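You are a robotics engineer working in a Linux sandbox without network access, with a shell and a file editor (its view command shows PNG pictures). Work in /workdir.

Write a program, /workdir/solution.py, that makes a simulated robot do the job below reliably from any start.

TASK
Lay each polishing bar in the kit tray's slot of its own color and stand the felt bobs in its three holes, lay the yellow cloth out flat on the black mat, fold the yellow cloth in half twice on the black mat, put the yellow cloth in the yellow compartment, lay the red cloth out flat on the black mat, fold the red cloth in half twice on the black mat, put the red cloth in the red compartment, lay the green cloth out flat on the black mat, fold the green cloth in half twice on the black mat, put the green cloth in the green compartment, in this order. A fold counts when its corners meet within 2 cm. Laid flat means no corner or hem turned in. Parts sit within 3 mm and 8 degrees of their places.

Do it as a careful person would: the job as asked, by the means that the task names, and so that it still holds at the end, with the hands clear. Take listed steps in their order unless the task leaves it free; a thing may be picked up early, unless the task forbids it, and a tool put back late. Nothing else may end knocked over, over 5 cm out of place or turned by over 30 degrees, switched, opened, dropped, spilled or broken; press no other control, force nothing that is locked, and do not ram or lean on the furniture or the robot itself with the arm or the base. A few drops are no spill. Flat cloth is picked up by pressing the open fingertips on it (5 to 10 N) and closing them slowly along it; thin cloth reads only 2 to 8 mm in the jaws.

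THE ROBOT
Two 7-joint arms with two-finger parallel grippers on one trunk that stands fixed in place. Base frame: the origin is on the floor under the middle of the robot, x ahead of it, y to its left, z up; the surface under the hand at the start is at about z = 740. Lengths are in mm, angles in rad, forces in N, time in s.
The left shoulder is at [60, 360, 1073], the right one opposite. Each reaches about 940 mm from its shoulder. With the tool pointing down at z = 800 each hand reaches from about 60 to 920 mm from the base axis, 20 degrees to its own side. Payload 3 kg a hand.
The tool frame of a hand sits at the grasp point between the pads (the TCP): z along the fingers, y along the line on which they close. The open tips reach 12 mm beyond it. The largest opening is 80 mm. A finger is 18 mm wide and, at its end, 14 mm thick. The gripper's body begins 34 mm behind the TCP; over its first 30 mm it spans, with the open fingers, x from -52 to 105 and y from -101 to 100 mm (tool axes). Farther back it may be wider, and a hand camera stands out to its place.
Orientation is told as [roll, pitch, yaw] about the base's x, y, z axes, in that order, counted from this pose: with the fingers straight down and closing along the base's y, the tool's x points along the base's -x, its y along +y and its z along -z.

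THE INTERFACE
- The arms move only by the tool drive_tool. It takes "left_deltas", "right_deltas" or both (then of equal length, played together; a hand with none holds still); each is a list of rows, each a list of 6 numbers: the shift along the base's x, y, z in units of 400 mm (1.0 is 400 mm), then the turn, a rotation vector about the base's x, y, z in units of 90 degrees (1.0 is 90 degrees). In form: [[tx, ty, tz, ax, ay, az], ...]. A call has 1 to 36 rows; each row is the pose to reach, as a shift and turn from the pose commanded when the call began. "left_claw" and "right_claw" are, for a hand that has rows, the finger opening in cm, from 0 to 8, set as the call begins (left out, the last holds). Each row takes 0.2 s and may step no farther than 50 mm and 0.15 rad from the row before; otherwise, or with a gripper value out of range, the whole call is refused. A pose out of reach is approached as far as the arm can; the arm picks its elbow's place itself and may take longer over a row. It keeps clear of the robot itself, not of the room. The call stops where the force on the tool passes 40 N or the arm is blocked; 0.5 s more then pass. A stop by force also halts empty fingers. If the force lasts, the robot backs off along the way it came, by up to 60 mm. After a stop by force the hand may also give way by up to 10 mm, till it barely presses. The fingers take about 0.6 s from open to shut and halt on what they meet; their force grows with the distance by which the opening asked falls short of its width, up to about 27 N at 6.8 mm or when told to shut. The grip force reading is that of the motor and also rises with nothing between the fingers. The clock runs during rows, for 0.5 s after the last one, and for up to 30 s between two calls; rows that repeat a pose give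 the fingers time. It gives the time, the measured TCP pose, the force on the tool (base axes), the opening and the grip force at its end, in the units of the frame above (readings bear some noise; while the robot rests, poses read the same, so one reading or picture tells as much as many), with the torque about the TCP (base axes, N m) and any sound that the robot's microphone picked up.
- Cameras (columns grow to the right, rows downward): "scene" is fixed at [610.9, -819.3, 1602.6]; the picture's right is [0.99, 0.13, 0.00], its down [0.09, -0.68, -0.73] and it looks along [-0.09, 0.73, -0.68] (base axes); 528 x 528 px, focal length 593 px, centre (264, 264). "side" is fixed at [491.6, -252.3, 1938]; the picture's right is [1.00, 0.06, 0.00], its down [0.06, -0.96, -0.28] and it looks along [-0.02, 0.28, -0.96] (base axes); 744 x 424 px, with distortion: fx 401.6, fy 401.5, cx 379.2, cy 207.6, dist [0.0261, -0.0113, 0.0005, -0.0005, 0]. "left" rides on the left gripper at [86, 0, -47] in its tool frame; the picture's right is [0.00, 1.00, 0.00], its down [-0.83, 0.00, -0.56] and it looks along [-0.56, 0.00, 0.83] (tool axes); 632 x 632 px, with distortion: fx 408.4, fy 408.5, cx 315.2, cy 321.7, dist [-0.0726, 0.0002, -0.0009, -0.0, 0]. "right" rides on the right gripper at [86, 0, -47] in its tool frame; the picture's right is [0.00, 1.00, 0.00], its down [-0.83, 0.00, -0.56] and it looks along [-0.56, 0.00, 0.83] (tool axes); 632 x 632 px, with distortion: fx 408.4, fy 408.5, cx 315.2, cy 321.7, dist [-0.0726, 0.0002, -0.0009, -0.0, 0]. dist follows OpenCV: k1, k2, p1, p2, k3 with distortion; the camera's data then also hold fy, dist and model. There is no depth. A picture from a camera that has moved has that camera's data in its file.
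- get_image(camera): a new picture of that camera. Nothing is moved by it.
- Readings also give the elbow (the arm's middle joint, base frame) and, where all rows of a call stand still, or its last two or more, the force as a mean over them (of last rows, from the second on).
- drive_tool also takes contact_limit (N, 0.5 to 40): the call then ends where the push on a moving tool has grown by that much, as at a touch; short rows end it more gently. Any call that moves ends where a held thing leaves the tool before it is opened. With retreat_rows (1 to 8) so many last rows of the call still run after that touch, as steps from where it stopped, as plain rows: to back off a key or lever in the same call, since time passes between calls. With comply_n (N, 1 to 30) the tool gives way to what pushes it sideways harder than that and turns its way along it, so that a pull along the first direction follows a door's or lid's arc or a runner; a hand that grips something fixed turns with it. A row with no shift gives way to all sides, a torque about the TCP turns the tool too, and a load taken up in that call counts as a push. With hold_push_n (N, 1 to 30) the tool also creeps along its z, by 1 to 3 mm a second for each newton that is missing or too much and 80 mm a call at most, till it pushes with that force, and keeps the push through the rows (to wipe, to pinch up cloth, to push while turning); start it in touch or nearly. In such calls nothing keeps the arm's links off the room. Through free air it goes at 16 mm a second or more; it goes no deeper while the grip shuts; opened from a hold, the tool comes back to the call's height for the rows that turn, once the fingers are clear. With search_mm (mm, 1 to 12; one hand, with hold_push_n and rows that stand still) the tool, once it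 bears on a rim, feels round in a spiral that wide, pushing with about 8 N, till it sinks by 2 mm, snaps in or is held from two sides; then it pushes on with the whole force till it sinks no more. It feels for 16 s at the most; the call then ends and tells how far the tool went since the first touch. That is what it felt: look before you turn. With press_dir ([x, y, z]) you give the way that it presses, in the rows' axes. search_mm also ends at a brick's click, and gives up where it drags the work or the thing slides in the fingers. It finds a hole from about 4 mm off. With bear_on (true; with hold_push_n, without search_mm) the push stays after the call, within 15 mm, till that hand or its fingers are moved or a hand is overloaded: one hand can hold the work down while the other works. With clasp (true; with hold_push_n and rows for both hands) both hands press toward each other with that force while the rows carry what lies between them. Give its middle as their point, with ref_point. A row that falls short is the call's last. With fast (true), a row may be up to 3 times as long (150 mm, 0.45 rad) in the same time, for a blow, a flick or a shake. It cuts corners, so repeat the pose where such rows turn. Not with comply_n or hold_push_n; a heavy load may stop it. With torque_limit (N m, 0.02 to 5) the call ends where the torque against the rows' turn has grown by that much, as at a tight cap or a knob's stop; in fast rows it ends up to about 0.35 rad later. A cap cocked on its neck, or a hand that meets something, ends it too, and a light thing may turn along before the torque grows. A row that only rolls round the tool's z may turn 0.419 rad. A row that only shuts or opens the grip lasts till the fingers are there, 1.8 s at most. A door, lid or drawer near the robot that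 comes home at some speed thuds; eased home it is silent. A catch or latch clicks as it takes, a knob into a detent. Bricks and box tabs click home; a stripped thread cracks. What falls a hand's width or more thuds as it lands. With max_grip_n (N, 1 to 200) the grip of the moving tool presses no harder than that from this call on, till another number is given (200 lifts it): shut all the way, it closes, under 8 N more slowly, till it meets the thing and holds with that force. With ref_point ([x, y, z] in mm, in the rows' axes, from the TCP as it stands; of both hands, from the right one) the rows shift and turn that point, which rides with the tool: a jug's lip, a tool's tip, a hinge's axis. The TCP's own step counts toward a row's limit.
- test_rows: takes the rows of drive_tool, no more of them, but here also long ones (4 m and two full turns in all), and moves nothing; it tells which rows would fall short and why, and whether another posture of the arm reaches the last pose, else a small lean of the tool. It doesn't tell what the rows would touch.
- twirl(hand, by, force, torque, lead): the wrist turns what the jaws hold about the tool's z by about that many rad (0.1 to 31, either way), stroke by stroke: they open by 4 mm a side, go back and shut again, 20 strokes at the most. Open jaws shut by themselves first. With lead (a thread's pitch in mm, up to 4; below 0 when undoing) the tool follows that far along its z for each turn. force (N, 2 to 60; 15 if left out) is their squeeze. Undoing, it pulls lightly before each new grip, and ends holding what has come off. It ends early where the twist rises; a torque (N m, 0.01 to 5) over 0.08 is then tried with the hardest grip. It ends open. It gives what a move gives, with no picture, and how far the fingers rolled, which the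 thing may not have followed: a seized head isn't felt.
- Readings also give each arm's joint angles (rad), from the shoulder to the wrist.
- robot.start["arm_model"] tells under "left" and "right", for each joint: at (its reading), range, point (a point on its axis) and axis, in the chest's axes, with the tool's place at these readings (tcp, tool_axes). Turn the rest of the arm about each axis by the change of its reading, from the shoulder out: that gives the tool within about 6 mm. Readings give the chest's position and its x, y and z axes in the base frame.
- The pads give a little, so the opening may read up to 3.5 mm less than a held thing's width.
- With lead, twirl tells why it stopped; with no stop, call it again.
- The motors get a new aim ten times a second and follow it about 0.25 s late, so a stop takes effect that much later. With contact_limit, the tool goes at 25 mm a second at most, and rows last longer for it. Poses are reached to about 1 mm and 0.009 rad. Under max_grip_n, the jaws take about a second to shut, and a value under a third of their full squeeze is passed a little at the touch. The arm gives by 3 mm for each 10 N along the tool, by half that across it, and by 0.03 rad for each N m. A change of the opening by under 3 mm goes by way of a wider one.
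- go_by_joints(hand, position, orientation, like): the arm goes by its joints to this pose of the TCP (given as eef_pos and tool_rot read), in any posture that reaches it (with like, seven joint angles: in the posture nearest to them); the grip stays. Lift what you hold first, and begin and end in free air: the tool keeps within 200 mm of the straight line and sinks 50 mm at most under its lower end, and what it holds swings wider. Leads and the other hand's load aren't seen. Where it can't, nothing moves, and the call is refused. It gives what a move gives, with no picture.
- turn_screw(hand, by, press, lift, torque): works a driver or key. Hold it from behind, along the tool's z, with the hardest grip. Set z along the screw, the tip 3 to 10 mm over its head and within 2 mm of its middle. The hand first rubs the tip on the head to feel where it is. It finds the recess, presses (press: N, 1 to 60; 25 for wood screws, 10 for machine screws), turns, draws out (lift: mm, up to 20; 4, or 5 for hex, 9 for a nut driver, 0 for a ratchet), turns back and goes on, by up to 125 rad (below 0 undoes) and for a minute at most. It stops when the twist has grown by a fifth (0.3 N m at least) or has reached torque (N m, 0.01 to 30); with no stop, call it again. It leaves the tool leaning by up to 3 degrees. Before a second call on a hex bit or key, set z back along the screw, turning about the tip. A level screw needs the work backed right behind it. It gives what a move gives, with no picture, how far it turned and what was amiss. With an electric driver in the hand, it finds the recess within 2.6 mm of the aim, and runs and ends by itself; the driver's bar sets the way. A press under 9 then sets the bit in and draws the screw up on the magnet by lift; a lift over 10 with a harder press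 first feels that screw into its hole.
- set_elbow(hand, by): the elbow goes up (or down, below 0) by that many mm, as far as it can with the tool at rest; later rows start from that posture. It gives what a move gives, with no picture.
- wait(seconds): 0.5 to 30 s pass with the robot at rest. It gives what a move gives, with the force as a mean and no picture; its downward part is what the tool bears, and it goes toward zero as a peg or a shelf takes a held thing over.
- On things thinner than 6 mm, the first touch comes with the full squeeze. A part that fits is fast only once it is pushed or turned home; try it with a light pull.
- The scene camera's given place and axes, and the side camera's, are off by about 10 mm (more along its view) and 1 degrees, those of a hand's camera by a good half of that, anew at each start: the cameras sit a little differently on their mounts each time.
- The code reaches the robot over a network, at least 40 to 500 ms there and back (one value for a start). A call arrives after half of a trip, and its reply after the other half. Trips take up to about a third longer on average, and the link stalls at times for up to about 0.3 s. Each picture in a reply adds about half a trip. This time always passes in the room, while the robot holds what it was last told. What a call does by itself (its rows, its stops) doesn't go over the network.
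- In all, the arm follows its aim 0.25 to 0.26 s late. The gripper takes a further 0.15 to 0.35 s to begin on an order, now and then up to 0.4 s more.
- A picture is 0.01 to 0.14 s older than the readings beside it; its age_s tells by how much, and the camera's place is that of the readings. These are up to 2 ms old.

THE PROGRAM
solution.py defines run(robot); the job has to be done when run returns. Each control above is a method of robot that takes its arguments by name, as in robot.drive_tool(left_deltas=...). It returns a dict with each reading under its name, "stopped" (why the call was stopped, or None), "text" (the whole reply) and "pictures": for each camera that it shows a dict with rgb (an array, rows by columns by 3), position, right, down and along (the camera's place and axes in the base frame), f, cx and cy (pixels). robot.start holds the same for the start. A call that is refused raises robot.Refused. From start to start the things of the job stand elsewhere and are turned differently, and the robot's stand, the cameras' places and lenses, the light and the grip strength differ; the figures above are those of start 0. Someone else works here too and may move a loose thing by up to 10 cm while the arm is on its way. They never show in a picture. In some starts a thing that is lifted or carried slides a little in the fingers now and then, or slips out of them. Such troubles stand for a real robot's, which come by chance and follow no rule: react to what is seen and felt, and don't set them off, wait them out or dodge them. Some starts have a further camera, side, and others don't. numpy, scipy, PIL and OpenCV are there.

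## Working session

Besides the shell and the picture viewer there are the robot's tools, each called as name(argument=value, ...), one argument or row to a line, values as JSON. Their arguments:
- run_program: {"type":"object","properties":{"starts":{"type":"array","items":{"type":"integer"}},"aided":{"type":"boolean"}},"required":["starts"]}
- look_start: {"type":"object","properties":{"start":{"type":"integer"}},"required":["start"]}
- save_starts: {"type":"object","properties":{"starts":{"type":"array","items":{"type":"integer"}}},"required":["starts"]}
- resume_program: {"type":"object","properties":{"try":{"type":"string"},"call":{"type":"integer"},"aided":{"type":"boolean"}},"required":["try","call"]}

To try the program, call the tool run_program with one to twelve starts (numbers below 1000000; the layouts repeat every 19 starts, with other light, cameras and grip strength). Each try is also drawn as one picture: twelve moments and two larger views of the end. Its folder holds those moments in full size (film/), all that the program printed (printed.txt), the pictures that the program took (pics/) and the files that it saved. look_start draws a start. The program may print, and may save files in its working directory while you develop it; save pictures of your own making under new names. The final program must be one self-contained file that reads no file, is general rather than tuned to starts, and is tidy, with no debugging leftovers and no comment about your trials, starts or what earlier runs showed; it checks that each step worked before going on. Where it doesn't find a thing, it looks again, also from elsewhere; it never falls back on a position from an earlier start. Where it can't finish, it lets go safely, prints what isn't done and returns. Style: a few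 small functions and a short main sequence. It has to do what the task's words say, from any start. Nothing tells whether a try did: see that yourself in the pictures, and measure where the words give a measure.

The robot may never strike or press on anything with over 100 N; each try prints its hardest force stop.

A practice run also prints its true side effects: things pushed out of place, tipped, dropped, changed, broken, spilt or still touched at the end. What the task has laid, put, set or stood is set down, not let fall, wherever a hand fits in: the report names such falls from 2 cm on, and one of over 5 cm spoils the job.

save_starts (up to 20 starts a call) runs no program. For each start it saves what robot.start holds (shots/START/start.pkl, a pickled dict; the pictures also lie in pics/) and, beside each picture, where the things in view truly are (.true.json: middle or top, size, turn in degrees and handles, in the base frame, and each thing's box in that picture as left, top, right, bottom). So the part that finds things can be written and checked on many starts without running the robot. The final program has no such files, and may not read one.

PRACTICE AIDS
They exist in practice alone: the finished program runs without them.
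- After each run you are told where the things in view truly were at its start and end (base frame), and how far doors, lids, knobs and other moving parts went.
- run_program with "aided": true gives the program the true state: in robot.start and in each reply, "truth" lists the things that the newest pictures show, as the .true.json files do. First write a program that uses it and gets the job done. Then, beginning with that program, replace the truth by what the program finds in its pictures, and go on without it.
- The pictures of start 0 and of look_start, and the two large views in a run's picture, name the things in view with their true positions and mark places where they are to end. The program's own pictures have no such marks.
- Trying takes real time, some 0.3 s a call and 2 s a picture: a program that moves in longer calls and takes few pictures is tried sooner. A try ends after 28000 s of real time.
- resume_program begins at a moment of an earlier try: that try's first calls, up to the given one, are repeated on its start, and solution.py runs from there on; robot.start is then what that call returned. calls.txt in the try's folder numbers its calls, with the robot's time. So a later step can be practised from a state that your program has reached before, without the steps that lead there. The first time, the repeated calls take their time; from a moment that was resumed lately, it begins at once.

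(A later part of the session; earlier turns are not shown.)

```bash
cd /workdir && cat src/b_mat.py src/d_spread.py && cat exp/e5.py && cat dev.py off.py build.sh
```

```text
# ---------------------------------------------------------------- the mat and the cameras

MAT, MAT_THICK = 300.0, 3.0
CALIBRATION_VIEWS = ((0.0, 0.3, 400), (1.3, -0.05, 400), (2.3, 0.25, 370), (3.2, 0.6, 340))  # yaw, pitch, distance


def rest_pose(hand):
    return vec(430, SIDE[hand] * 430, 1060), outward(hand)


def rough_mat(picture, z):
    """Middle and bearing of the dark square of the mat's size, or None."""
    plan = Plan(picture, at(picture.eye + picture.axes[:, 2] * (picture.eye[2] - z), z), 450, 2.0)
    grey = cv2.GaussianBlur(plan.rgb.max(axis=2), (0, 0), 1)
    for level in np.percentile(grey[plan.seen], [20, 30, 40, 15, 50, 10]):
        for part in patches(opened(plan.seen & (grey < 1.25 * level), 11), 0.75 * (MAT / 2) ** 2):
            middle, length, width, yaw = box_round(plan.place(outline(part)))
            if max(abs(length - MAT), abs(width - MAT)) < 20:
                return middle, wrap(yaw, PI / 2)
    return None


def mat_edge(picture, middle, bearing_out):
    """Two pixels on the side of the mat that faces that way, or None."""
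    out, along = heading(bearing_out), heading(bearing_out + PI / 2)
    across, places = np.arange(-40, 40, 0.25), np.linspace(-0.42, 0.42, 41) * MAT
    points = middle + np.outer(places, along)[:, None] + np.outer(across + MAT / 2, out)
    grey = np.mean([picture.sample(points + along * shift).mean(axis=2) for shift in (-2, 0, 2)], axis=0)
    light = gaussian_filter1d(grey, 4, axis=1) > 1.25 * np.median(grey[:, :40], axis=1, keepdims=True)
    slope, columns = gaussian_filter1d(grey, 3, axis=1, order=1) ** 3, np.arange(len(across))
    best = (slope * (np.abs(columns - light.argmax(axis=1)[:, None]) < 10)).argmax(axis=1)
    weight = np.maximum(slope, 1e-9) * (np.abs(columns - best[:, None]) <= 6)
    edge = weight @ across / weight.sum(axis=1)
    rise, offset = siegelslopes(edge, places)
    good = light.any(axis=1) & (np.abs(edge - offset - rise * places) < 0.4)
    if good.sum() < 18:
        return None
    ends = places[good][[0, -1]]
    line = np.polyval(np.polyfit(places[good], edge[good], 1), ends)
    return picture.project(middle + np.outer(ends, along) + np.outer(line + MAT / 2, out))


def fit_mounts(pictures, middle, yaw):
    """Each camera's offset on its mount and the mat's pose that agree with all pictures."""
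    spread, shake = np.repeat([5, 0.01], 3), 0.001
    views = [(index, picture) for index, hand in enumerate(HANDS) for picture in pictures[hand]]
    edges = [[mat_edge(picture, middle, yaw + side * PI / 2) for side in range(4)] for _, picture in views]

    def misfit(x):
        mounts, shakes, errors = x[4:16].reshape(2, 6) * spread, x[16:].reshape(-1, 3) * shake, []
        for (index, picture), own, sides in zip(views, shakes, edges):
            picture.remount(mounts[index] + np.r_[0, 0, 0, own])
            for side, pixels in enumerate(sides):
                out = heading(x[3] / 100 + side * PI / 2)
                foot_shows = (picture.eye - middle) @ out > MAT / 2
                if pixels is not None:
                    errors.extend((picture.on_plane(pixels, x[2] - MAT_THICK * foot_shows) - x[:3]) @ out - MAT / 2)
        return np.r_[errors, 0.15 * x[4:]]

    first = np.r_[middle, yaw * 100, np.zeros(12 + 3 * len(views))]
    fit = least_squares(misfit, least_squares(misfit, first).x, loss="soft_l1", f_scale=0.4)
    errors = np.abs(fit.fun[:4 - len(first)])
    if len(errors) < 6 * len(views) or np.median(errors) > 0.4:
        raise Trouble("the cameras do not agree on the mat")
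    return dict(zip(HANDS, fit.x[4:16].reshape(2, 6) * spread)), fit.x[:3], fit.x[3] / 100


def find_mat(rig):
    for y in (180, 330, 30):
        rig.go("left", *rig.viewpoint("left", vec(480, y, 743), 480, tool(0, 0.45)), jaws=80, rest=1)
        found = rough_mat(rig.look("left"), 743)
        if found:
            return found
    raise Trouble("the mat is not in sight")


def calibrate(rig):
    """Find the mat, and from several views of it where the cameras sit and how they tint."""
    rig.move({hand: [(at(rig.tcp(hand), 1060), None), rest_pose(hand)] for hand in HANDS}, jaws=80)
    middle, yaw = find_mat(rig)
    pictures = {hand: [] for hand in HANDS}
    for hand in HANDS:
        for turn, pitch, distance in CALIBRATION_VIEWS:
            rig.go(hand, *rig.viewpoint(hand, middle, distance, tool(-SIDE[hand] * turn, pitch)), rest=2)
            pictures[hand].append(rig.look(hand))
        rig.go(hand, *rest_pose(hand))
        tint = np.median([np.median(Plan(p, middle, 100, 4.0).rgb, axis=(0, 1)) for p in pictures[hand]], axis=0)
        rig.gains[hand] = tint.mean() / tint
    rig.mount, middle, yaw = fit_mounts(pictures, middle, yaw)
    return middle, yaw


# ---------------------------------------------------------------- spreading a cloth

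CLOTH = 250.0
PINCH = 40.0  # the jaws' opening before a pinch
HANG_HEIGHT = 530.0  # above the mat
INSET_ACROSS, INSET_ALONG = 28.0, 13.0  # a corner is pinched this far from its hem, and from the side hem


class Cloth:
    """A cloth's outline as seen from above."""

    def __init__(self, plan, mask):
        self.plan, self.mask = plan, mask
        self.area = mask.sum() * plan.cell ** 2
        edge = gaussian_filter1d(plan.place(outline(mask)), 1.5, axis=0, mode="wrap")
        arc = np.r_[0, np.cumsum(np.linalg.norm(np.diff(edge, axis=0), axis=1))]
        self.edge = np.column_stack([np.interp(np.arange(0, arc[-1]), arc, column) for column in edge.T])
        self.middle = plan.place(np.argwhere(mask).mean(axis=0)[::-1])

    def foothold(self, hand, yaws, merit):
        """The place of highest merit where both open fingers stand on the cloth, and the tool's yaw."""
        depth = cv2.distanceTransform(self.mask.astype(np.uint8), cv2.DIST_L2, 5)
        cells = np.argwhere(self.mask)[::5]
        points, options = self.plan.place(cells[:, ::-1]), []
        worth = merit(points) - 3 * np.maximum(overreach(hand, points) + 30, 0)
        for yaw in yaws:
            reach = heading(yaw + PI / 2)[:2] * (PINCH / 2 + 7)
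            footing = np.min([map_coordinates(depth, (cells + k * reach).T, order=0) for k in (-1, 0, 1)], axis=0)
            score = worth + 10 * np.minimum(footing - 8, 0)
            options.append((score.max(), points[score.argmax()], yaw))
        return max(options, key=lambda option: option[0])[1:]

    def corners(self):
        """Index along the outline and angle turned, for each place where it turns sharply outward."""
        before, after = self.edge - np.roll(self.edge, 30, axis=0), np.roll(self.edge, -30, axis=0) - self.edge
        turn = np.arctan2(np.cross(before, after)[:, 2], np.sum(before * after, axis=1))
        turn *= np.sign(turn.sum())
        peaks = find_peaks(np.tile(turn, 3), height=0.75, distance=40)[0] - len(turn)
        return [(i, turn[i]) for i in peaks if 0 <= i < len(turn)]

    def hems(self):
        """Flaw and ends of each stretch of the outline that runs like a whole hem from corner to corner."""
        found, corners = [], self.corners()
        for (i, first), (j, second) in zip(corners, corners[1:] + corners[:1]):
            stretch = np.roll(self.edge, -i, axis=0)[:(j - i) % len(self.edge) + 1]
            chord = stretch[-1] - stretch[0]
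            bulge = np.abs(np.cross(stretch - stretch[0], unit(chord))[:, 2]).max()
            flaw = abs(norm(chord) - CLOTH + 4) + bulge + 30 * (abs(first - PI / 2) + abs(second - PI / 2))
            found.append((flaw, stretch[0], stretch[-1]))
        return sorted(found, key=lambda hem: hem[0])


def find_cloth(picture, colour, near, reach=300):
    """The largest piece of this colour round near that is no mere mark, or None."""
    plan = Plan(picture, near, reach)
    mask = ~opened(~(coloured(plan.rgb, colour) > 0), 7)
    parts = patches(opened(mask, 3), 5000)
    return Cloth(plan, parts[0]) if parts else None


def pair(middle, yaw, span, lean=0.0):
    """Poses of the two hands side by side, closing along yaw, leaning away from each other."""
    return {hand: (middle + SIDE[hand] * span / 2 * heading(yaw + PI / 2), outward(hand, yaw, -lean)) for hand in HANDS}


def pinch(rig, holds, surface, opening=PINCH, force=6, slow=False):
    """Press each hand's open fingers on the cloth at its (point, axes), close them along it and lift a little."""
    rig.move({hand: [(at(rig.tcp(hand), max(rig.tcp(hand)[2], surface + 90)), None), (at(point, surface + 90), axes)]
              for hand, (point, axes) in holds.items()}, jaws=opening, rest=1)
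    rig.move({hand: [(at(point, surface + 18), axes)] for hand, (point, axes) in holds.items()}, step=25, rest=1)
    for _ in range(3):
        if not rig.stay(holds, 4, hold_push_n=force):
            break
    if slow:
        rig.stay(holds, jaws=0, hold_push_n=force, max_grip_n=5)
        rig.stay(holds, jaws=0, max_grip_n=200)
    elif rig.stay(holds, jaws=0, hold_push_n=force):
        rig.stay(holds, jaws=0)
    rig.follow({hand: [(rig.tcp(hand) + 35 * UP, None)] for hand in holds}, step=15)
    for hand in holds: rig.look(hand)
    return all(rig.width(hand) > 1.0 for hand in holds)


def let_go(rig, hands, sweep=np.zeros(3)):
    """Open the fingers, brush the pinched ridge over, and lift the hands."""
    rig.stay(hands, jaws=PINCH)
    rig.move({hand: [(rig.tcp(hand) + sweep, None), (rig.tcp(hand) + 1.3 * sweep + 20 * UP, None),
                     (rig.tcp(hand) + 1.3 * sweep + 90 * UP, None)] for hand in hands}, step=20)


def lay(rig, end, yaw, forward, span, depth, lean=0.0):
    """Let the cloth hang that deep between the hands, then lay it down while they go forward along yaw to end."""
    ahead = forward * heading(yaw)
    stations = [pair(end - back * ahead + up * UP, yaw, span, lean)
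                for back, up in ((depth + 20, depth + 70), (depth, depth), (30, 48), (0, 18))]
    lift = {hand: [(at(rig.tcp(hand), max(rig.tcp(hand)[2], end[2] + 0.8 * depth)), None)] for hand in HANDS}
    rig.move({hand: lift[hand] + [stations[0][hand]] for hand in HANDS}, step=35, ease=True, rest=2)
    for hand in HANDS: rig.look(hand)
    rig.move({hand: [station[hand] for station in stations[1:]] for hand in HANDS}, step=20, ease=True)
    return ahead


def watching(hand, apex, turn):
    """The pose from which a hand's camera looks level at a cloth that hangs from apex."""
    axes = outward(hand, -SIDE[hand] * turn, 0.6 - PI / 2)
    return apex - 300 * (unit(at(axes[:, 2], 0)) + UP), axes


def tip_rays(picture, colour, apex):
    """Rays to the three lowest tips in the outline of the cloth that hangs from apex."""
    parts = patches(opened(coloured(picture.rgb, colour) > 0, 3), 400)
    if not parts:
        raise Trouble("no cloth hangs from the hand")
    axis = picture.project(apex - np.outer(np.arange(40, 260, 20), UP))
    rays = picture.rays(min(map(outline, parts), key=lambda edge: cdist(axis, edge).min(axis=1).mean()))
    facing = unit(at(apex - picture.eye, 0))
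    drop = -rays[:, 2] * ((apex - picture.eye) @ facing) / (rays @ facing)
    rays, drop = np.roll(rays, -drop.argmin(), axis=0), gaussian_filter1d(np.roll(drop, -drop.argmin()), 2)
    return rays[sorted(find_peaks(drop, prominence=2)[0], key=lambda i: -drop[i])[:3]]


def lowest_tip(rig, holder, colour):
    """The lowest tip of the hanging cloth on which three pictures from the free hand agree."""
    free, apex, pictures = OTHER[holder], rig.tcp(holder), []
    for turn in (0.45, -0.3, 0.07):
        rig.go(free, *watching(free, apex, turn), jaws=80, rest=1)
        pictures.append(rig.look(free))
    eyes = [picture.eye for picture in pictures]
    tips = [meeting(eyes, rays) for rays in product(*(tip_rays(picture, colour, apex) for picture in pictures))]
    tips = [(point, miss) for point, miss in tips if norm((point - apex)[:2]) < 150 and norm(point - apex) < 370]
    if not tips:
        raise Trouble("the hanging cloth shows no tip")
    return min(tips, key=lambda tip: tip[0][2] + 6 * tip[1])[0]


def catch(rig, holder, colour, hem=False):
    """Take the lowest tip of the hanging cloth, or the hem beside it, with the free hand."""
    free, apex = OTHER[holder], rig.tcp(holder)
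    aside, level = vec(0, SIDE[free], 0), outward(free, 0, -PI / 2)
    for _ in range(3):
        tip = lowest_tip(rig, holder, colour)
        log('TIP', tip - apex)
        goal = tip + 12 * UP
        if hem:
            now = wrap(rig.state[holder + "_tool_rot"][2] + SIDE[holder] * PI / 2)
            turn = wrap(now - bearing(tip - apex), PI) - now
            rig.go(holder, apex, spin(turn * UP) @ rig.axes(holder), ease=True)
            radial = at(spin(turn * UP) @ (tip - apex), 0)
            goal = at(apex + radial - 15 * unit(radial), tip[2] + 55) + 36 * aside
        rig.go(free, goal + 110 * aside, level, jaws=70, rest=1)
        rig.go(free, goal, step=35)
        rig.stay([free], jaws=0)
        rig.look(free)
        if rig.width(free) > 0.6:
            return norm(goal - apex)
        rig.go(free, goal + 110 * aside, jaws=70)
    raise Trouble("the fingers missed the hanging cloth")


def hand_over(rig, apex, length):
    """Bring the corner in the right hand up to apex and let the left hand go."""
    slack = np.clip(0.7 * length, 150, 200)
    rig.move({"right": [(apex + vec(0, -90, -220), outward("right", 0, -0.8)), (apex + vec(0, -20, -110), outward("right"))],
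              "left": [(apex + vec(0, slack - 120, -80), None), (apex + vec(0, slack - 20, -150), outward("left", 0, -0.7))]},
             ease=True)
    rig.stay(["left"], jaws=70)
    rig.move({"right": [(apex, outward("right"))], "left": [watching("left", apex, 0.45)]}, ease=True)


def view_mat(rig, hand, mat, colour):
    travel(rig, hand, *rig.viewpoint(hand, mat, 400, outward(hand, 0, 0.3)), jaws=80, rest=1)
    cloth = find_cloth(rig.look(hand), colour, mat + 2 * UP)
    if not cloth:
        raise Trouble("the cloth is not on the mat")
    log('CLOTH area %.2f' % (cloth.area / CLOTH ** 2), *box_round(cloth.edge), [round(h[0]) for h in cloth.hems()])
    return cloth


def corner_hold(cloth, hand, corner, other, across=INSET_ACROSS, along=INSET_ALONG):
    """Where and how a hand pinches this end of a hem."""
    hem = unit(other - corner)
    inward = np.cross(UP, hem) * np.sign(np.cross(UP, hem) @ (cloth.middle - corner))
    return corner + across * inward + along * hem, outward(hand, wrap(bearing(inward), PI))


def open_up(rig, mat, colour, cloth, hem):
    """Pick the cloth up anyhow, find two neighbouring corners and lay it down by them."""
    point, yaw = cloth.foothold("left", np.linspace(-1.2, 0.9, 8), lambda p: np.linalg.norm(p - cloth.middle, axis=1))
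    take_over(rig, "left")
    if not pinch(rig, {"left": (point, tool(yaw))}, mat[2]):
        raise Trouble("the fingers missed the cloth")
    apex = mat + vec(-10, -30, HANG_HEIGHT)
    rig.move({"left": [(at(point, mat[2] + 340), None), (apex, outward("left"))], "right": [watching("right", apex, 0.45)]},
             ease=True)
    hand_over(rig, apex, catch(rig, "left", colour))
    span = catch(rig, "right", colour, hem) + 15
    log('SPAN', span)
    middle = mat + vec(100, span / 2 - 125, 330)
    rig.move({hand: [pose] for hand, pose in pair(middle, 0, span).items()}, ease=True)
    let_go(rig, ["left"], 20 * lay(rig, at(middle, mat[2]) - vec(200, 0, 0), 0, -1, span, 190))
    cloth, held = view_mat(rig, "left", mat, colour), at(rig.tcp("right"), mat[2] + 2)
    corner = max(cloth.edge, key=lambda p: p[0] - 0.5 * abs(norm(p - held) - 235))
    log('NEXT', norm(corner - held))
    if not pinch(rig, {"left": corner_hold(cloth, "left", corner, held, 30, 22)}, mat[2]):
        raise Trouble("the fingers missed the corner")
    let_go(rig, HANDS, 25 * lay(rig, mat + vec(80, 0, 0), 0, 1, 218, 215))
def top_view(rig,mat,colour,hand='right'):
    take_over(rig,hand); return view_mat(rig,hand,mat,colour)
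def is_flat(c):
    h=c.hems(); return len(h)==4 and h[-1][0]<32 and c.area>.90*CLOTH**2
def drop(rig,mat):
    held=[h for h in HANDS if rig.width(h)<15]
    if held:
        rig.follow({h:[(at(mat,rig.tcp(h)[2])+vec(0,SIDE[h]*110,0),outward(h)),(mat+vec(0,SIDE[h]*110,60),None)] if h in held else [rest_pose(h)] for h in HANDS}); let_go(rig,held)
def spread(rig,mat,colour,w):
    near=at(mat+vec(90,200,0),mat[2]+10)
    cloth=survey(rig,'left',near,lambda p:find_cloth(p,colour,near),'cloth')
    for k in range(5):
        try:
            hems=[h for h in cloth.hems() if h[0]<35 and abs(unit(h[1]-h[2])[1])>.6]
            if hems and k and cloth.area>.6*CLOTH**2:
                right,left=sorted(hems[0][1:],key=lambda e:e[1])
                fw=np.sign((left+right)[0]/2-cloth.middle[0])
                if not pinch(rig,{'left':corner_hold(cloth,'left',left,right),'right':corner_hold(cloth,'right',right,left)},mat[2]): raise Trouble('missed')
                let_go(rig,HANDS,(25,40)[w//2%2]*lay(rig,mat+vec(fw*80,0,0),0,fw,CLOTH-2*INSET_ALONG,202))
            else: open_up(rig,mat,colour,cloth,w%2)
        except Trouble as e: log('TROUBLE',e); drop(rig,mat)
        cloth=top_view(rig,mat,colour)
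        if is_flat(cloth): log('FLAT',k); return cloth
    if cloth.area>.8*CLOTH**2: return cloth
    raise Trouble('not flat')
def fold1(rig,mat,colour,cloth,w):
    mid,L,W,yaw=box_round(cloth.edge); yaw=wrap(yaw,PI/2); v=heading(yaw+PI/2)
    hems=[h for h in cloth.hems() if abs(unit(h[1]-h[2])@v)<.5]
    if len(hems)==2:
        r,l=sorted([(h[1]+h[2])/2 for h in hems],key=lambda p:p[1]); mid=(l+r)/2; yaw=bearing(l-r)-PI/2; v=heading(yaw+PI/2)
    sec=(cloth.edge[np.abs((cloth.edge-mid)@heading(yaw))<25]-mid)@v; lo,hi=np.median(sec[sec<0]),np.median(sec[sec>0])
    mid=mid+v*(lo+hi)/2
    if not pinch(rig,pair(mid,yaw,hi-lo-26),mat[2]): raise Trouble('missed fold1')
    y=-1.3
    let_go(rig,HANDS,25*lay(rig,mat-35*heading(y),y,-1,224,105,.15))
def restore(rig,mat):
    rig.follow({h:[(at(rig.tcp(h),mat[2]+17),None)] for h in HANDS},step=15)
    rig.stay(HANDS,3,hold_push_n=3); rig.stay(HANDS,jaws=OPEN[0],hold_push_n=3)
    rig.follow({h:[(rig.tcp(h)+60*UP,None)] for h in HANDS},step=25)
OPEN=[40]
def rolled(holds,yaw,a): return {h:(p,spin(a*heading(yaw+PI/2))@ax) for h,(p,ax) in holds.items()}
def tests(rig,mat,colour,cloth,w):
    mid,L,W,yaw=box_round(cloth.edge); u=heading(yaw)
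    force=(6,10,16)[w%3]; OPEN[0]=op=(40,70)[w//3%2]; slow=w//6%2
    def T(name,holds,**k):
        pinch(rig,holds,mat[2],**k); log('TEST',name,k,[rig.width(h) for h in HANDS]); restore(rig,mat)
    T('mid',pair(mid,yaw,W-26,.15),opening=op,force=force,slow=slow)
    T('mid edge',pair(mid,yaw,W-6,.15),opening=op,force=force,slow=not slow)
    OPEN[0]=40
    for s,roll in((-1,0),(1,.07)):
        across=(0,10)[w//3%2]
        T('scoop %d roll %.2f'%(across,roll),rolled(pair(mid+s*u*(L/2-across),yaw,W-26,.15),yaw,s*roll),force=force,slow=slow)
def fold2(rig,mat,colour,cloth,w):
    mid,L,W,yaw=box_round(cloth.edge)
    pinch(rig,pair(mid,yaw,W-26,.15),mat[2],force=(6,10,16)[w%3],opening=50); log('TEST fold2',[rig.width(h) for h in HANDS])
    let_go(rig,HANDS,25*lay(rig,mat-vec(35,0,0),0,-1,99,105,.15))
def stow(rig,mat,colour,cloth,w):
    mid,L,W,yaw=box_round(cloth.edge); yaw=wrap(yaw,PI/2); u=heading(yaw); back=((cloth.edge-mid)@u).min()
    across=(0,10)[w//3%2]
    if w%2:
        pinch(rig,pair(mid+u*(back+across),yaw,96,.15),mat[2],force=8); log('TEST stow2',[rig.width(h) for h in HANDS])
        let_go(rig,HANDS,20*lay(rig,mat-vec(35,0,0),0,-1,96,105,.15))
    else:
        take_over(rig,'right'); p=mid+u*(back+across)
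        pinch(rig,{'right':(p,outward('right',yaw))},mat[2],force=8); log('TEST stow1',rig.width('right'))
        rig.move({'right':[(at(p,900),None),(mat+vec(90,0,220),outward('right'))],'left':[watching('left',mat+vec(90,0,470),.9)]},step=30,ease=True); rig.look('left')
        rig.move({'left':[rest_pose('left')]})
        rig.move({'right':[(mat+vec(70,0,105),None),(mat+vec(-5,0,48),None),(mat+vec(-35,0,20),None)]},step=20,ease=True); let_go(rig,['right'],vec(-20,0,0))
def run(robot):
    robot=Spy(robot); rig=Rig(robot); w=which(robot); log('layout',w)
    colour=('yellow','red','green','yellow')[(w+w//4)%4]
    try:
        mat,yaw=calibrate(rig); log('mat',mat,np.degrees(yaw)); mat[2]+=.8
        cloth=spread(rig,mat,colour,w)
        fold1(rig,mat,colour,cloth,w); cloth=top_view(rig,mat,colour)
        tests(rig,mat,colour,cloth,w); cloth=top_view(rig,mat,colour)
        fold2(rig,mat,colour,cloth,w); cloth=top_view(rig,mat,colour)
        stow(rig,mat,colour,cloth,w); top_view(rig,mat,colour)
    except Exception: log(traceback.format_exc())


# ---------------------------------------------------------------- DEV
import time, pickle, traceback
def log(*a):
    with open('log.txt','a') as f: print(*[str(np.round(x.astype(float),1).tolist()).replace(' ','') if isinstance(x,np.ndarray) else ('%.2f'%x if isinstance(x,float) else x) for x in a],file=f)
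class Spy:
    def __init__(s,robot):
        s._r=robot; s.start=robot.start; s.Refused=robot.Refused; s.last=robot.start; s.n=0; s.t0=time.time()
    def _who(s):
        return '/'.join(f.name for f in traceback.extract_stack()[:-2] if f.name not in('drive','follow','move','go','stay','look','wait','run','<module>','_run','<lambda>','<dictcomp>','<listcomp>') and f.filename==traceback.extract_stack()[-1].filename)[-48:]
    def drive_tool(s,**kw):
        L=s.last=s._r.drive_tool(**kw); hs=[h for h in HANDS if h+'_deltas' in kw]
        log('t%.0f'%L['t'],s._who(),'n%d'%len(kw[hs[0]+'_deltas']),*['%s%s F%s w%s g%.0f'%(h[0],str(np.round(L[h+'_eef_pos'],1).tolist()).replace(' ',''),str(np.round(L[h+'_wrist_force']).astype(int).tolist()).replace(' ',''),L[h+'_width'],L[h+'_grip_force']) for h in hs],(L['stopped'] or '')[:100],*[l[:200] for l in L['text'].split('\n') if not l.startswith(('left_','right_','left j','right j','t:','chest','stopped','stops so'))])
        return L
    def wait(s,**kw):
        s.last=s._r.wait(**kw); return s.last
    def test_rows(s,**kw):
        r=s._r.test_rows(**kw); log('test',r['text'][:200]); return r
    def get_image(s,camera):
        r=s._r.get_image(camera=camera); s.n+=1
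        p=dict(r['pictures'][camera]); p['truth']=r.get('truth'); p['state']={k:v for k,v in s.last.items() if k not in('pictures','truth','text')}; p['cam']=camera; p['who']=s._who()
        p['rgb']=cv2.imencode('.png',p['rgb'])[1]
        if RIG and camera in HANDS: p['mount']=RIG[0].mount[camera]; p['gains']=RIG[0].gains[camera]; p['place']=RIG[0].camera[camera][0]
        pickle.dump(p,open('s%03d.pkl'%s.n,'wb')); log('  pic',s.n,camera,p['who'])
        return r
    def __getattr__(s,k): return getattr(s._r,k)
RIG=[]
_init=Rig.__init__
def _init2(self,robot):
    _init(self,robot); RIG[:]=[self]
Rig.__init__=_init2
def seed(robot):
    return int(abs(robot.start['left_eef_pos'][0])*10)
def which(robot):
    return min(IDS,key=lambda s:abs(IDS[s]-robot.start['left_eef_pos'][0]))
IDS={0: 564.2, 1: 460.8, 2: 507.4, 3: 591.9, 4: 500.1, 5: 537.1, 6: 498.7, 7: 587.8, 8: 592.0, 9: 498.0, 10: 444.6, 11: 512.4, 12: 453.9, 13: 481.7, 14: 437.4, 15: 452.8, 16: 461.4, 17: 487.4, 18: 426.4}
"""offline helpers"""
import glob, pickle, os
exec(''.join(open(f).read() for f in sorted(glob.glob('/workdir/src/[a-y]_*.py'))),globals())
def log(*a): print(*[np.round(x,1) if isinstance(x,np.ndarray) else x for x in a])
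def load(path,mount=None,gains=None):
    d=pickle.load(open(path,'rb'))
    if d['rgb'].ndim<3: d['rgb']=cv2.imdecode(d['rgb'],1)
    st=d['state']; h=d['cam']; place=vec(*st[h+'_eef_pos'])+tool(*st[h+'_tool_rot'][::-1])@d.get('place',vec(86,0,-47))
    p=Picture(d,place,d.get('mount',np.zeros(6)) if mount is None else mount,d.get('gains',np.ones(3)) if gains is None else gains); p.d=d; p.path=path
    return p
def pics(run,who=None):
    out=[]
    for f in sorted(glob.glob(f'/workdir/runs/{run}/s[0-9]*.pkl')):
        d=pickle.load(open(f,'rb'))
        if who is None or who in d.get('who',''): out.append(load(f))
    return out
def bgr(rgb): return np.clip(rgb,0,255).astype(np.uint8)[:,:,::-1].copy()
def sheet(ims,cols=4,size=400,out='/workdir/tmp/m.png',labels=None):
    o=[]
    for i,im in enumerate(ims):
        h,w=im.shape[:2]; s=size/max(h,w); im=cv2.resize(im,(int(w*s),int(h*s)),interpolation=cv2.INTER_AREA if s<1 else cv2.INTER_CUBIC)
        c=np.zeros((size,size,3),np.uint8); c[:im.shape[0],:im.shape[1]]=im
        if labels: cv2.putText(c,str(labels[i]),(3,14),0,.5,(255,0,255),1)
        o.append(c)
    while len(o)%cols: o.append(o[0]*0)
    cv2.imwrite(out,np.vstack([np.hstack(o[i:i+cols]) for i in range(0,len(o),cols)]))

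def hsv(rgb):
    hue, saturation, value = cv2.split(cv2.cvtColor(cv2.GaussianBlur(rgb, (0, 0), 0.8), cv2.COLOR_RGB2HSV))
    return np.where(hue > 240, hue - 360, hue), saturation, value
#!/bin/bash
# build.sh EXPERIMENT.py -> solution.py with dev helpers;  build.sh -> final
cd /workdir
if [ -z "$1" ]; then cat src/[a-z]_*.py > solution.py; else cat src/[a-y]_*.py dev.py "$1" > solution.py; fi
python3 -m py_compile solution.py && wc -l solution.py
```

```bash
cd /workdir && ls runs | tr '\n' ' '; for r in runs/013_*; do echo == $r; grep -E "TROUBLE|CLOTH|SPAN|NEXT|layout|TEST|FLAT" $r/log.txt | cut -c1-110 | tr '\n' ';' | cut -c1-900; echo; done
```

```text
002_start1 003_start0 004_start0 005_start0 005_start1 005_start2 005_start3 006_start0 006_start1 006_start2 006_start3 006_start4 006_start5 006_start6 006_start7 006_start8 007_start0 007_start1 007_start2 007_start3 007_start4 007_start5 008_start1 009_start0 009_start1 009_start10 009_start11 009_start13 009_start14 009_start15 009_start16 009_start17 009_start18 009_start2 009_start9 010_start19 010_start20 010_start21 010_start22 010_start23 010_start24 010_start30 010_start33 010_start34 010_start35 010_start36 010_start37 011_start0 011_start1 011_start10 011_start11 011_start2 011_start3 011_start4 011_start5 011_start6 011_start7 011_start8 011_start9 012_start0 012_start1 012_start2 012_start3 013_start38 013_start39 013_start40 013_start41 013_start42 013_start43 013_start44 013_start45 013_start46 013_start47 013_start48 013_start49 == runs/013_start38
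layout 13;SPAN 258.05;CLOTH area 0.48 [387.7,159.7,745.3] 254.30 186.65 -1.06 [24, 69, 90, 202];NEXT 177.57;TROUBLE the fingers missed the corner;CLOTH area 0.31 [456.9,161.8,745.3] 307.34 111.68 -1.49 [45, 46, 193, 203];SPAN 261.27;CLOTH area 0.56 [397.6,153.0,745.3] 239.54 227.81 -0.92 [31, 50, 79, 198];NEXT 210.93;CLOTH area 0.86 [475.4,141.4,745.3] 244.09 239.66 -1.56 [19, 20, 21, 47];CLOTH area 0.78 [475.7,138.2,745.3] 247.00 214.00 -1.57 [10, 40, 40, 75];CLOTH area 0.68 [485.4,131.3,745.3] 251.68 186.16 1.56 [8, 25, 72, 94];CLOTH area 0.56 [498.8,128.5,745.3] 251.91 153.74 1.54 [11, 22, 108, 125];

== runs/013_start39
layout 4;SPAN 339.87;CLOTH area 0.47 [370.4,164.2,745.9] 237.91 232.34 0.94 [24, 39, 105];NEXT 235.19;CLOTH area 0.84 [466.0,151.1,745.9] 246.70 228.06 1.51 [12, 30, 43, 49];TROUBLE missed;CLOTH area 0.63 [463.6,138.4,745.9] 250.03 212.30 1.51 [28, 60, 69, 166];CLOTH area 0.83 [491.3,131.1,745.9] 258.08 220.65 -1.55 [24, 33, 48, 52];TROUBLE missed;CLOTH area 0.69 [487.8,133.5,745.9] 252.00 212.07 -1.57 [15, 20, 51, 118];CLOTH area 0.85 [469.7,130.5,745.9] 253.01 219.71 -1.57 [11, 33, 54, 55];CLOTH area 0.54 [483.3,115.5,745.9] 253.61 135.69 0.28 [9, 24, 130, 138];TEST mid {'opening': 70, 'force': 10, 'slow': 0} [2.2, 2.9];TEST mid edge {'opening': 70, 'force': 10, 'slow': True} [2.2, 2.6];TEST scoop 10 roll 0.00 {'force': 10, 'slow': 0} [0.2, 0.0];TEST scoop 10 roll 0.07 {'force': 10, 'slow': 0} [0.0, 0.3];CLOTH area 0.41 [485.3,122.2,745.9] 211.76 143.84 0.22 [88, 99, 179, 185, 218, 220

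== runs/013_start40
layout 11;SPAN 209.58;CLOTH area 0.31 [412.5,127.7,744.9] 235.26 112.87 -1.54 [57, 87, 164];NEXT 213.53;CLOTH area 0.27 [541.0,149.1,744.9] 257.34 92.47 1.53 [61, 74, 232, 241];SPAN 252.43;CLOTH area 0.47 [433.5,149.9,744.9] 275.66 167.15 -1.50 [53, 69, 98];NEXT 174.47;TROUBLE the fingers missed the corner;CLOTH area 0.43 [442.5,150.3,744.9] 279.87 150.60 -1.50 [33, 94, 151, 188, 232];SPAN 263.52;CLOTH area 0.56 [394.6,169.8,744.9] 246.35 202.77 -1.06 [32, 66, 74, 200];NEXT 195.54;TROUBLE the fingers missed the corner;CLOTH area 0.40 [461.5,168.4,744.9] 307.87 135.62 -1.46 [44, 52, 177, 211];SPAN 254.92;CLOTH area 0.47 [412.5,150.0,744.9] 265.29 149.84 -1.31 [42, 47, 133, 160];NEXT 150.36;CLOTH area 0.49 [490.8,135.1,744.9] 240.32 216.07 -1.48 [52, 56, 96, 197];SPAN 279.62;CLOTH area 0.50 [445.3,167.1,744.9] 303.41 168.31 -1.51 [61, 68, 74, 225];NEXT 201.54;TROUBLE the fingers missed the

== runs/013_start41
layout 5;SPAN 258.19;CLOTH area 0.57 [391.2,164.1,745.6] 239.70 222.59 -0.86 [32, 53, 62, 229];NEXT 222.16;CLOTH area 0.81 [469.4,138.1,745.6] 247.92 226.59 1.54 [10, 28, 48, 76];CLOTH area 0.79 [484.7,146.4,745.6] 248.93 225.26 1.47 [21, 22, 43, 86];TROUBLE missed;CLOTH area 0.57 [481.3,132.5,745.6] 251.37 186.46 -1.54 [13, 76, 87, 143];TROUBLE the fingers missed the cloth;CLOTH area 0.57 [481.9,132.5,745.6] 251.76 187.14 -1.54 [14, 83, 88, 140];TROUBLE the fingers missed the cloth;CLOTH area 0.54 [482.9,132.0,745.6] 252.77 185.44 -1.54 [14, 90, 93, 154];

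== runs/013_start42
layout 14;SPAN 280.46;CLOTH area 0.43 [436.1,136.3,745.5] 305.19 152.79 1.55 [60, 103, 121, 218, 254];NEXT 187.44;CLOTH area 0.33 [510.9,135.9,745.5] 236.42 149.74 -1.51 [23, 56, 109, 207];SPAN 305.75;CLOTH area 0.41 [443.0,159.4,745.5] 327.60 157.41 -1.51 [60, 72, 136];NEXT 211.81;TROUBLE the fingers missed the corner;CLOTH area 0.38 [433.1,165.7,745.5] 323.19 134.04 -0.88 [64, 82, 166, 177];SPAN 300.43;CLOTH area 0.44 [453.1,157.7,745.5] 324.50 164.68 -1.52 [49, 62, 132];NEXT 214.24;CLOTH area 0.84 [479.5,150.9,745.5] 248.56 242.13 1.51 [36, 36, 48, 65];SPAN 321.13;CLOTH area 0.51 [373.9,175.9,745.5] 248.33 222.39 -0.82 [32, 53, 102];NEXT 221.15;CLOTH area 0.84 [471.4,146.7,745.5] 252.78 237.56 1.50 [20, 42, 46, 52];TROUBLE missed;CLOTH area 0.60 [473.3,134.4,745.5] 258.11 201.05 -1.51 [17, 80, 81, 130];

== runs/013_start43
layout 7;SPAN 249.99;CLOTH area 0.47 [385.3,158.7,744.9] 237.73 201.99 -0.93 [60, 84, 130, 196, 209];NEXT 178.91;TROUBLE the fingers missed the corner;CLOTH area 0.33 [453.7,163.2,744.9] 311.06 118.57 -1.44 [63, 116, 189, 200, 210];SPAN 254.80;CLOTH area 0.60 [403.6,154.8,744.9] 238.87 222.54 -0.95 [25, 61, 114];NEXT 217.18;CLOTH area 0.73 [470.6,135.3,744.9] 249.37 218.53 -1.53 [42, 49, 53, 91];SPAN 243.86;CLOTH area 0.61 [414.1,165.4,744.9] 238.20 218.52 -1.05 [40, 42, 47, 176];NEXT 218.42;TROUBLE the fingers missed the corner;CLOTH area 0.60 [413.6,156.1,744.9] 234.08 230.03 -0.96 [34, 43, 51, 164];TROUBLE missed;CLOTH area 0.61 [413.1,156.7,744.9] 236.23 229.17 -0.96 [27, 47, 49, 164];TROUBLE missed;CLOTH area 0.61 [413.4,156.0,744.9] 235.55 230.36 -0.95 [27, 45, 45, 160];

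== runs/013_start44
layout 11;SPAN 254.63;CLOTH area 0.49 [383.7,158.8,745.1] 243.72 187.61 -1.03 [32, 39, 87, 195];NEXT 173.25;TROUBLE the fingers missed the corner;CLOTH area 0.46 [424.5,151.2,745.1] 293.31 136.90 -1.11 [87, 155, 171, 182, 192];TROUBLE the fingers missed the cloth;CLOTH area 0.45 [425.4,151.8,745.1] 293.61 137.51 -1.14 [82, 151, 167, 169, 200];TROUBLE the fingers missed the cloth;CLOTH area 0.44 [426.3,152.7,745.1] 290.74 137.96 -1.16 [77, 152, 160, 163, 202];SPAN 252.09;CLOTH area 0.58 [397.0,163.7,745.1] 245.65 190.68 -1.11 [27, 52, 79, 172];NEXT 180.16;TROUBLE the fingers missed the corner;CLOTH area 0.40 [461.6,152.9,745.1] 310.17 130.58 -1.50 [39, 40, 175, 178];SPAN 285.51;CLOTH area 0.67 [392.6,170.3,745.1] 249.18 223.68 -0.98 [33, 59, 68, 222, 241];NEXT 215.03;CLOTH area 0.86 [458.4,148.4,745.1] 246.51 241.66 1.53 [21, 22, 32, 51];

== runs/013_start45
layout 16;SPAN 290.29;CLOTH area 0.53 [395.8,159.9,744.8] 237.82 221.67 -0.91 [43, 56, 69];NEXT 219.26;CLOTH area 0.81 [473.2,136.5,744.8] 251.64 223.24 -1.55 [21, 51, 52, 65];TROUBLE missed;CLOTH area 0.68 [470.7,130.3,744.8] 244.72 210.59 1.56 [33, 42, 81, 121];CLOTH area 0.71 [488.5,130.1,744.8] 254.12 183.95 -1.55 [28, 28, 92, 96];TROUBLE missed;CLOTH area 0.57 [497.8,124.7,744.8] 247.24 181.97 -1.39 [29, 37, 88, 161];TROUBLE the fingers missed the cloth;CLOTH area 0.56 [497.7,124.8,744.8] 245.70 181.61 -1.39 [33, 38, 87, 181];

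== runs/013_start46
layout 1;TROUBLE the fingers missed the hanging cloth;CLOTH area 0.18 [481.3,205.1,744.9] 131.57 125.65 -0.79 [158, 214, 218, 226, 227, 255];SPAN 177.04;CLOTH area 0.33 [375.8,115.6,744.9] 258.25 102.99 -1.50 [50, 64, 190, 246, 264];NEXT 235.58;CLOTH area 0.45 [510.1,125.6,744.9] 266.53 171.54 -1.42 [67, 194, 224];SPAN 245.03;CLOTH area 0.28 [415.5,161.7,744.9] 286.60 99.40 -1.55 [56, 119, 156, 213];NEXT 181.61;CLOTH area 0.43 [501.6,168.2,744.9] 324.83 150.13 -1.44 [56, 97, 137];SPAN 256.15;CLOTH area 0.31 [412.7,165.7,744.9] 293.25 111.79 -1.55 [42, 97, 181, 195];NEXT 200.90;CLOTH area 0.36 [539.1,208.0,744.9] 302.81 158.73 -1.05 [59, 83, 118];TROUBLE the fingers missed the hanging cloth;CLOTH area 0.32 [469.8,66.7,744.9] 170.49 162.25 -0.38 [125, 135, 193, 227, 234];

== runs/013_start47
layout 15;SPAN 261.76;CLOTH area 0.72 [395.4,155.6,745.3] 235.10 229.20 -0.86 [40, 127, 190];NEXT 215.36;CLOTH area 0.89 [480.4,143.4,745.3] 254.72 244.33 1.55 [14, 20, 49, 80];CLOTH area 0.77 [498.6,142.8,745.3] 244.86 221.03 1.39 [27, 37, 45, 103];CLOTH area 0.73 [492.1,129.2,745.3] 248.94 190.46 -1.56 [19, 35, 77, 104];CLOTH area 0.62 [498.2,128.7,745.3] 252.49 156.78 1.57 [9, 34, 98, 124];CLOTH area 0.50 [512.6,128.8,745.3] 251.06 127.50 1.57 [7, 14, 132, 135];

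== runs/013_start48
layout 18;SPAN 300.68;CLOTH area 0.44 [443.6,147.6,745.0] 306.81 161.84 -1.55 [53, 72, 95];NEXT 198.26;CLOTH area 0.87 [480.9,148.9,745.0] 256.54 244.06 1.55 [10, 15, 31, 66];TROUBLE missed;CLOTH area 0.65 [490.8,122.9,745.0] 252.69 215.92 -1.33 [25, 45, 71, 173, 225];CLOTH area 0.73 [488.4,139.8,745.0] 241.56 215.88 1.42 [30, 38, 40, 86];CLOTH area 0.69 [500.8,136.7,745.0] 250.92 185.94 1.45 [8, 28, 75, 101];TROUBLE missed;CLOTH area 0.55 [504.4,127.8,745.0] 247.28 172.84 -1.52 [17, 18, 86, 165];

== runs/013_start49
layout 15;SPAN 253.63;CLOTH area 0.61 [406.4,156.7,745.4] 263.41 203.46 -1.06 [55, 57, 79, 189];NEXT 186.54;CLOTH area 0.85 [476.8,145.3,745.4] 249.71 245.15 -1.53 [26, 32, 58, 89];CLOTH area 0.77 [487.1,137.1,745.4] 248.68 220.09 1.49 [6, 21, 39, 87];TROUBLE missed;CLOTH area 0.74 [491.9,139.9,745.4] 246.11 215.35 1.45 [15, 22, 45, 94];CLOTH area 0.67 [496.7,134.9,745.4] 255.47 187.63 1.47 [11, 14, 77, 102];CLOTH area 0.55 [510.4,135.7,745.4] 266.51 153.09 1.49 [15, 18, 140, 182, 205];
```

```bash
cd /workdir && cat src/c_parts.py; cat tmp/v19.py tmp/v20.py
```

```text
# ---------------------------------------------------------------- bars and bobs

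BAR_COLOURS = ("white", "brown", "blue")
BAR_LENGTH, BAR_WIDTH, BAR_HEIGHT = 90.0, 28.0, 24.0
BOB_WIDTH, BOB_LENGTH, BOB_TOP = 18.0, 52.0, 58.0
TRAY_HEIGHT, TRAY_FLOOR = 34.0, 6.0
SLOT_PITCH, MARK_TO_SLOT, SLOT_DEPTH, HOLE_DEPTH = 52.0, 63.0, 11.0, 20.0
SURVEY = ((0, 0, 380), (0, 0, 500), (-60, 170, 450), (-60, -170, 450), (-200, 0, 450))  # shift in x and y, distance


class Insert:
    """The part of the tray with the slots and holes, known from the coloured mark before each slot."""

    def __init__(self, marks):
        self.yaw = wrap(box_round(np.array(list(marks.values())))[3] + PI / 2, PI)
        ahead, across, row = heading(self.yaw), heading(self.yaw + PI / 2), np.mean(list(marks.values()), axis=0)
        self.middle = row + MARK_TO_SLOT * ahead
        self.slots = {colour: self.middle + across * SLOT_PITCH * round((mark - row) @ across / SLOT_PITCH)
                      for colour, mark in marks.items()}
        self.holes = [self.middle + MARK_TO_SLOT * ahead + across * SLOT_PITCH * i for i in (-1, 0, 1)]

    def covers(self, point):
        offset = (point - self.middle) @ spin(UP * self.yaw)
        return max(abs(offset[:2])) < 80


def find_insert(picture, near):
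    plan = Plan(picture, near, 200, 0.6)
    for marks in product(*([middle for middle, _ in faces(plan, colour, 25, 21, 3.5)] for colour in BAR_COLOURS)):
        gaps = sorted(norm(a - b) for a, b in combinations(marks, 2))
        if np.allclose(gaps, vec(1, 1, 2) * SLOT_PITCH, atol=2.5):
            return Insert(dict(zip(BAR_COLOURS, marks)))
    return None


def find_bars(picture, colour, near):
    return faces(Plan(picture, near, 250), colour, BAR_LENGTH - 1, BAR_WIDTH - 1, 5)


def find_bobs(picture, near):
    return faces(Plan(picture, near, 220, 0.7), "white", BOB_WIDTH - 1, BOB_WIDTH - 1, 3.5)


def overreach(hand, point):
    """How far beyond the easy reach of an upright tool a point on the table lies."""
    return np.linalg.norm(point[..., :2] - vec(60, SIDE[hand] * 360), axis=-1) - 780


def upright(hand, point, yaw):
    """Tool axes for taking something there, leaning no more than the reach asks for."""
    return tool(yaw, -np.clip(overreach(hand, point) / 170, 0, 0.4))


def take_over(rig, hand):
    """Send the other hand to its rest, out of this one's way."""
    other = OTHER[hand]
    if norm(rig.tcp(other) - rest_pose(other)[0]) > 10:
        rig.move({other: [(at(rig.tcp(other), max(rig.tcp(other)[2], 950)), None), rest_pose(other)]})


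def travel(rig, hand, point, axes, clear=890, **options):
    """Go there by way of a height that clears everything on the table."""
    here, way = rig.tcp(hand), []
    if norm((point - here)[:2]) > 30:
        way = [(at(end, clear), turned) for end, turned in ((here, None), (point, axes)) if end[2] < clear]
    rig.move({hand: way + [(point, axes)]}, **options)


def survey(rig, hand, near, find, what):
    """Look for something about near, from one place after another."""
    take_over(rig, hand)
    for dx, dy, distance in SURVEY:
        target = near + vec(dx, dy, 0)
        axes = tool(0, np.interp(target[0], [520, 720], [0.45, 0.1]))
        travel(rig, hand, *rig.viewpoint(hand, target, distance, axes), jaws=80, rest=1)
        found = find(rig.look(hand))
        if found:
            return found
    raise Trouble(f"{what} is not in sight")


def pick_up(rig, hand, top, yaw, find, width, depth):
    """Take the part whose top was seen there, the TCP so deep below that top; find gives (top, yaw) pairs."""
    take_over(rig, hand)
    for _ in range(4):
        travel(rig, hand, top + 60 * UP, upright(hand, top, wrap(yaw, PI)), jaws=width + 8, rest=1)
        seen = [found for found in find(rig.look(hand), top) if norm(found[0] - top) < 130]
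        if not seen:
            raise Trouble("the part is no longer there")
        was, (top, yaw) = top, min(seen, key=lambda found: norm(found[0] - top))
        if norm(top - was) < 8:
            break
    axes = upright(hand, top, wrap(yaw, PI))
    rig.go(hand, top + (TIP + 6) * UP, axes)
    blocked = rig.follow({hand: [(top - depth * UP, axes)]}, contact_limit=6)
    if not blocked:
        rig.stay([hand], jaws=0)
    holds = not blocked and abs(rig.width(hand) - width + 1.5) < 3.5
    grip = (rig.tcp(hand) - top) @ spin(UP * wrap(yaw, PI))
    if not holds:
        rig.stay([hand], jaws=width + 8)
    rig.go(hand, rig.tcp(hand) + 35 * UP, step=20)
    if not holds:
        raise Trouble("the fingers missed the part")
    return grip


def lower_into(rig, hand, place, axes, depth, offsets):
    """Lower what is held, its foot at the rim when the TCP is at place, until it has sunk that deep."""
    for offset in offsets:
        rig.go(hand, place + offset + 4 * UP, axes, step=25, rest=1)
        rig.follow({hand: [(place + offset - (depth + 12) * UP, axes)]}, contact_limit=3, step=4)
        log('   sunk', place[2] - rig.tcp(hand)[2], offset)
        if rig.tcp(hand)[2] < place[2] - 0.6 * depth:
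            return True
        rig.go(hand, at(rig.tcp(hand), place[2] + 4))
    return False
from off import *
import sys
run=sys.argv[1]; ims=[];lab=[]; N=int(sys.argv[2])
for s in sys.argv[3:]:
    P=[p for p in pics('%s_start%s'%(run,s)) if p.d['who'].endswith('view_mat')][:N]
    for p in P:
        pl=Plan(p,vec(480,150,745),230,2.0); ims.append(bgr(pl.rgb*1.4)[::-1,::-1].copy()); lab.append(s+p.path[-8:-4]+p.d['who'][-4:])
    for k in range(N-len(P)): ims.append(ims[-1]*0); lab.append('')
sheet(ims,N,min(230,1950//N),labels=lab)
from off import *
import sys
run,a,b=sys.argv[1],int(sys.argv[2]),int(sys.argv[3]); ims=[];lab=[]
for k in range(a,b+1):
    p=load('runs/%s/s%03d.pkl'%(run,k)); ims.append(bgr(p.rgb*1.3)); lab.append('%d %s %s'%(k,p.d['cam'][0],p.d['who'][-12:]))
sheet(ims,int(sys.argv[4]) if len(sys.argv)>4 else 5,int(sys.argv[5]) if len(sys.argv)>5 else 380,labels=lab)
```

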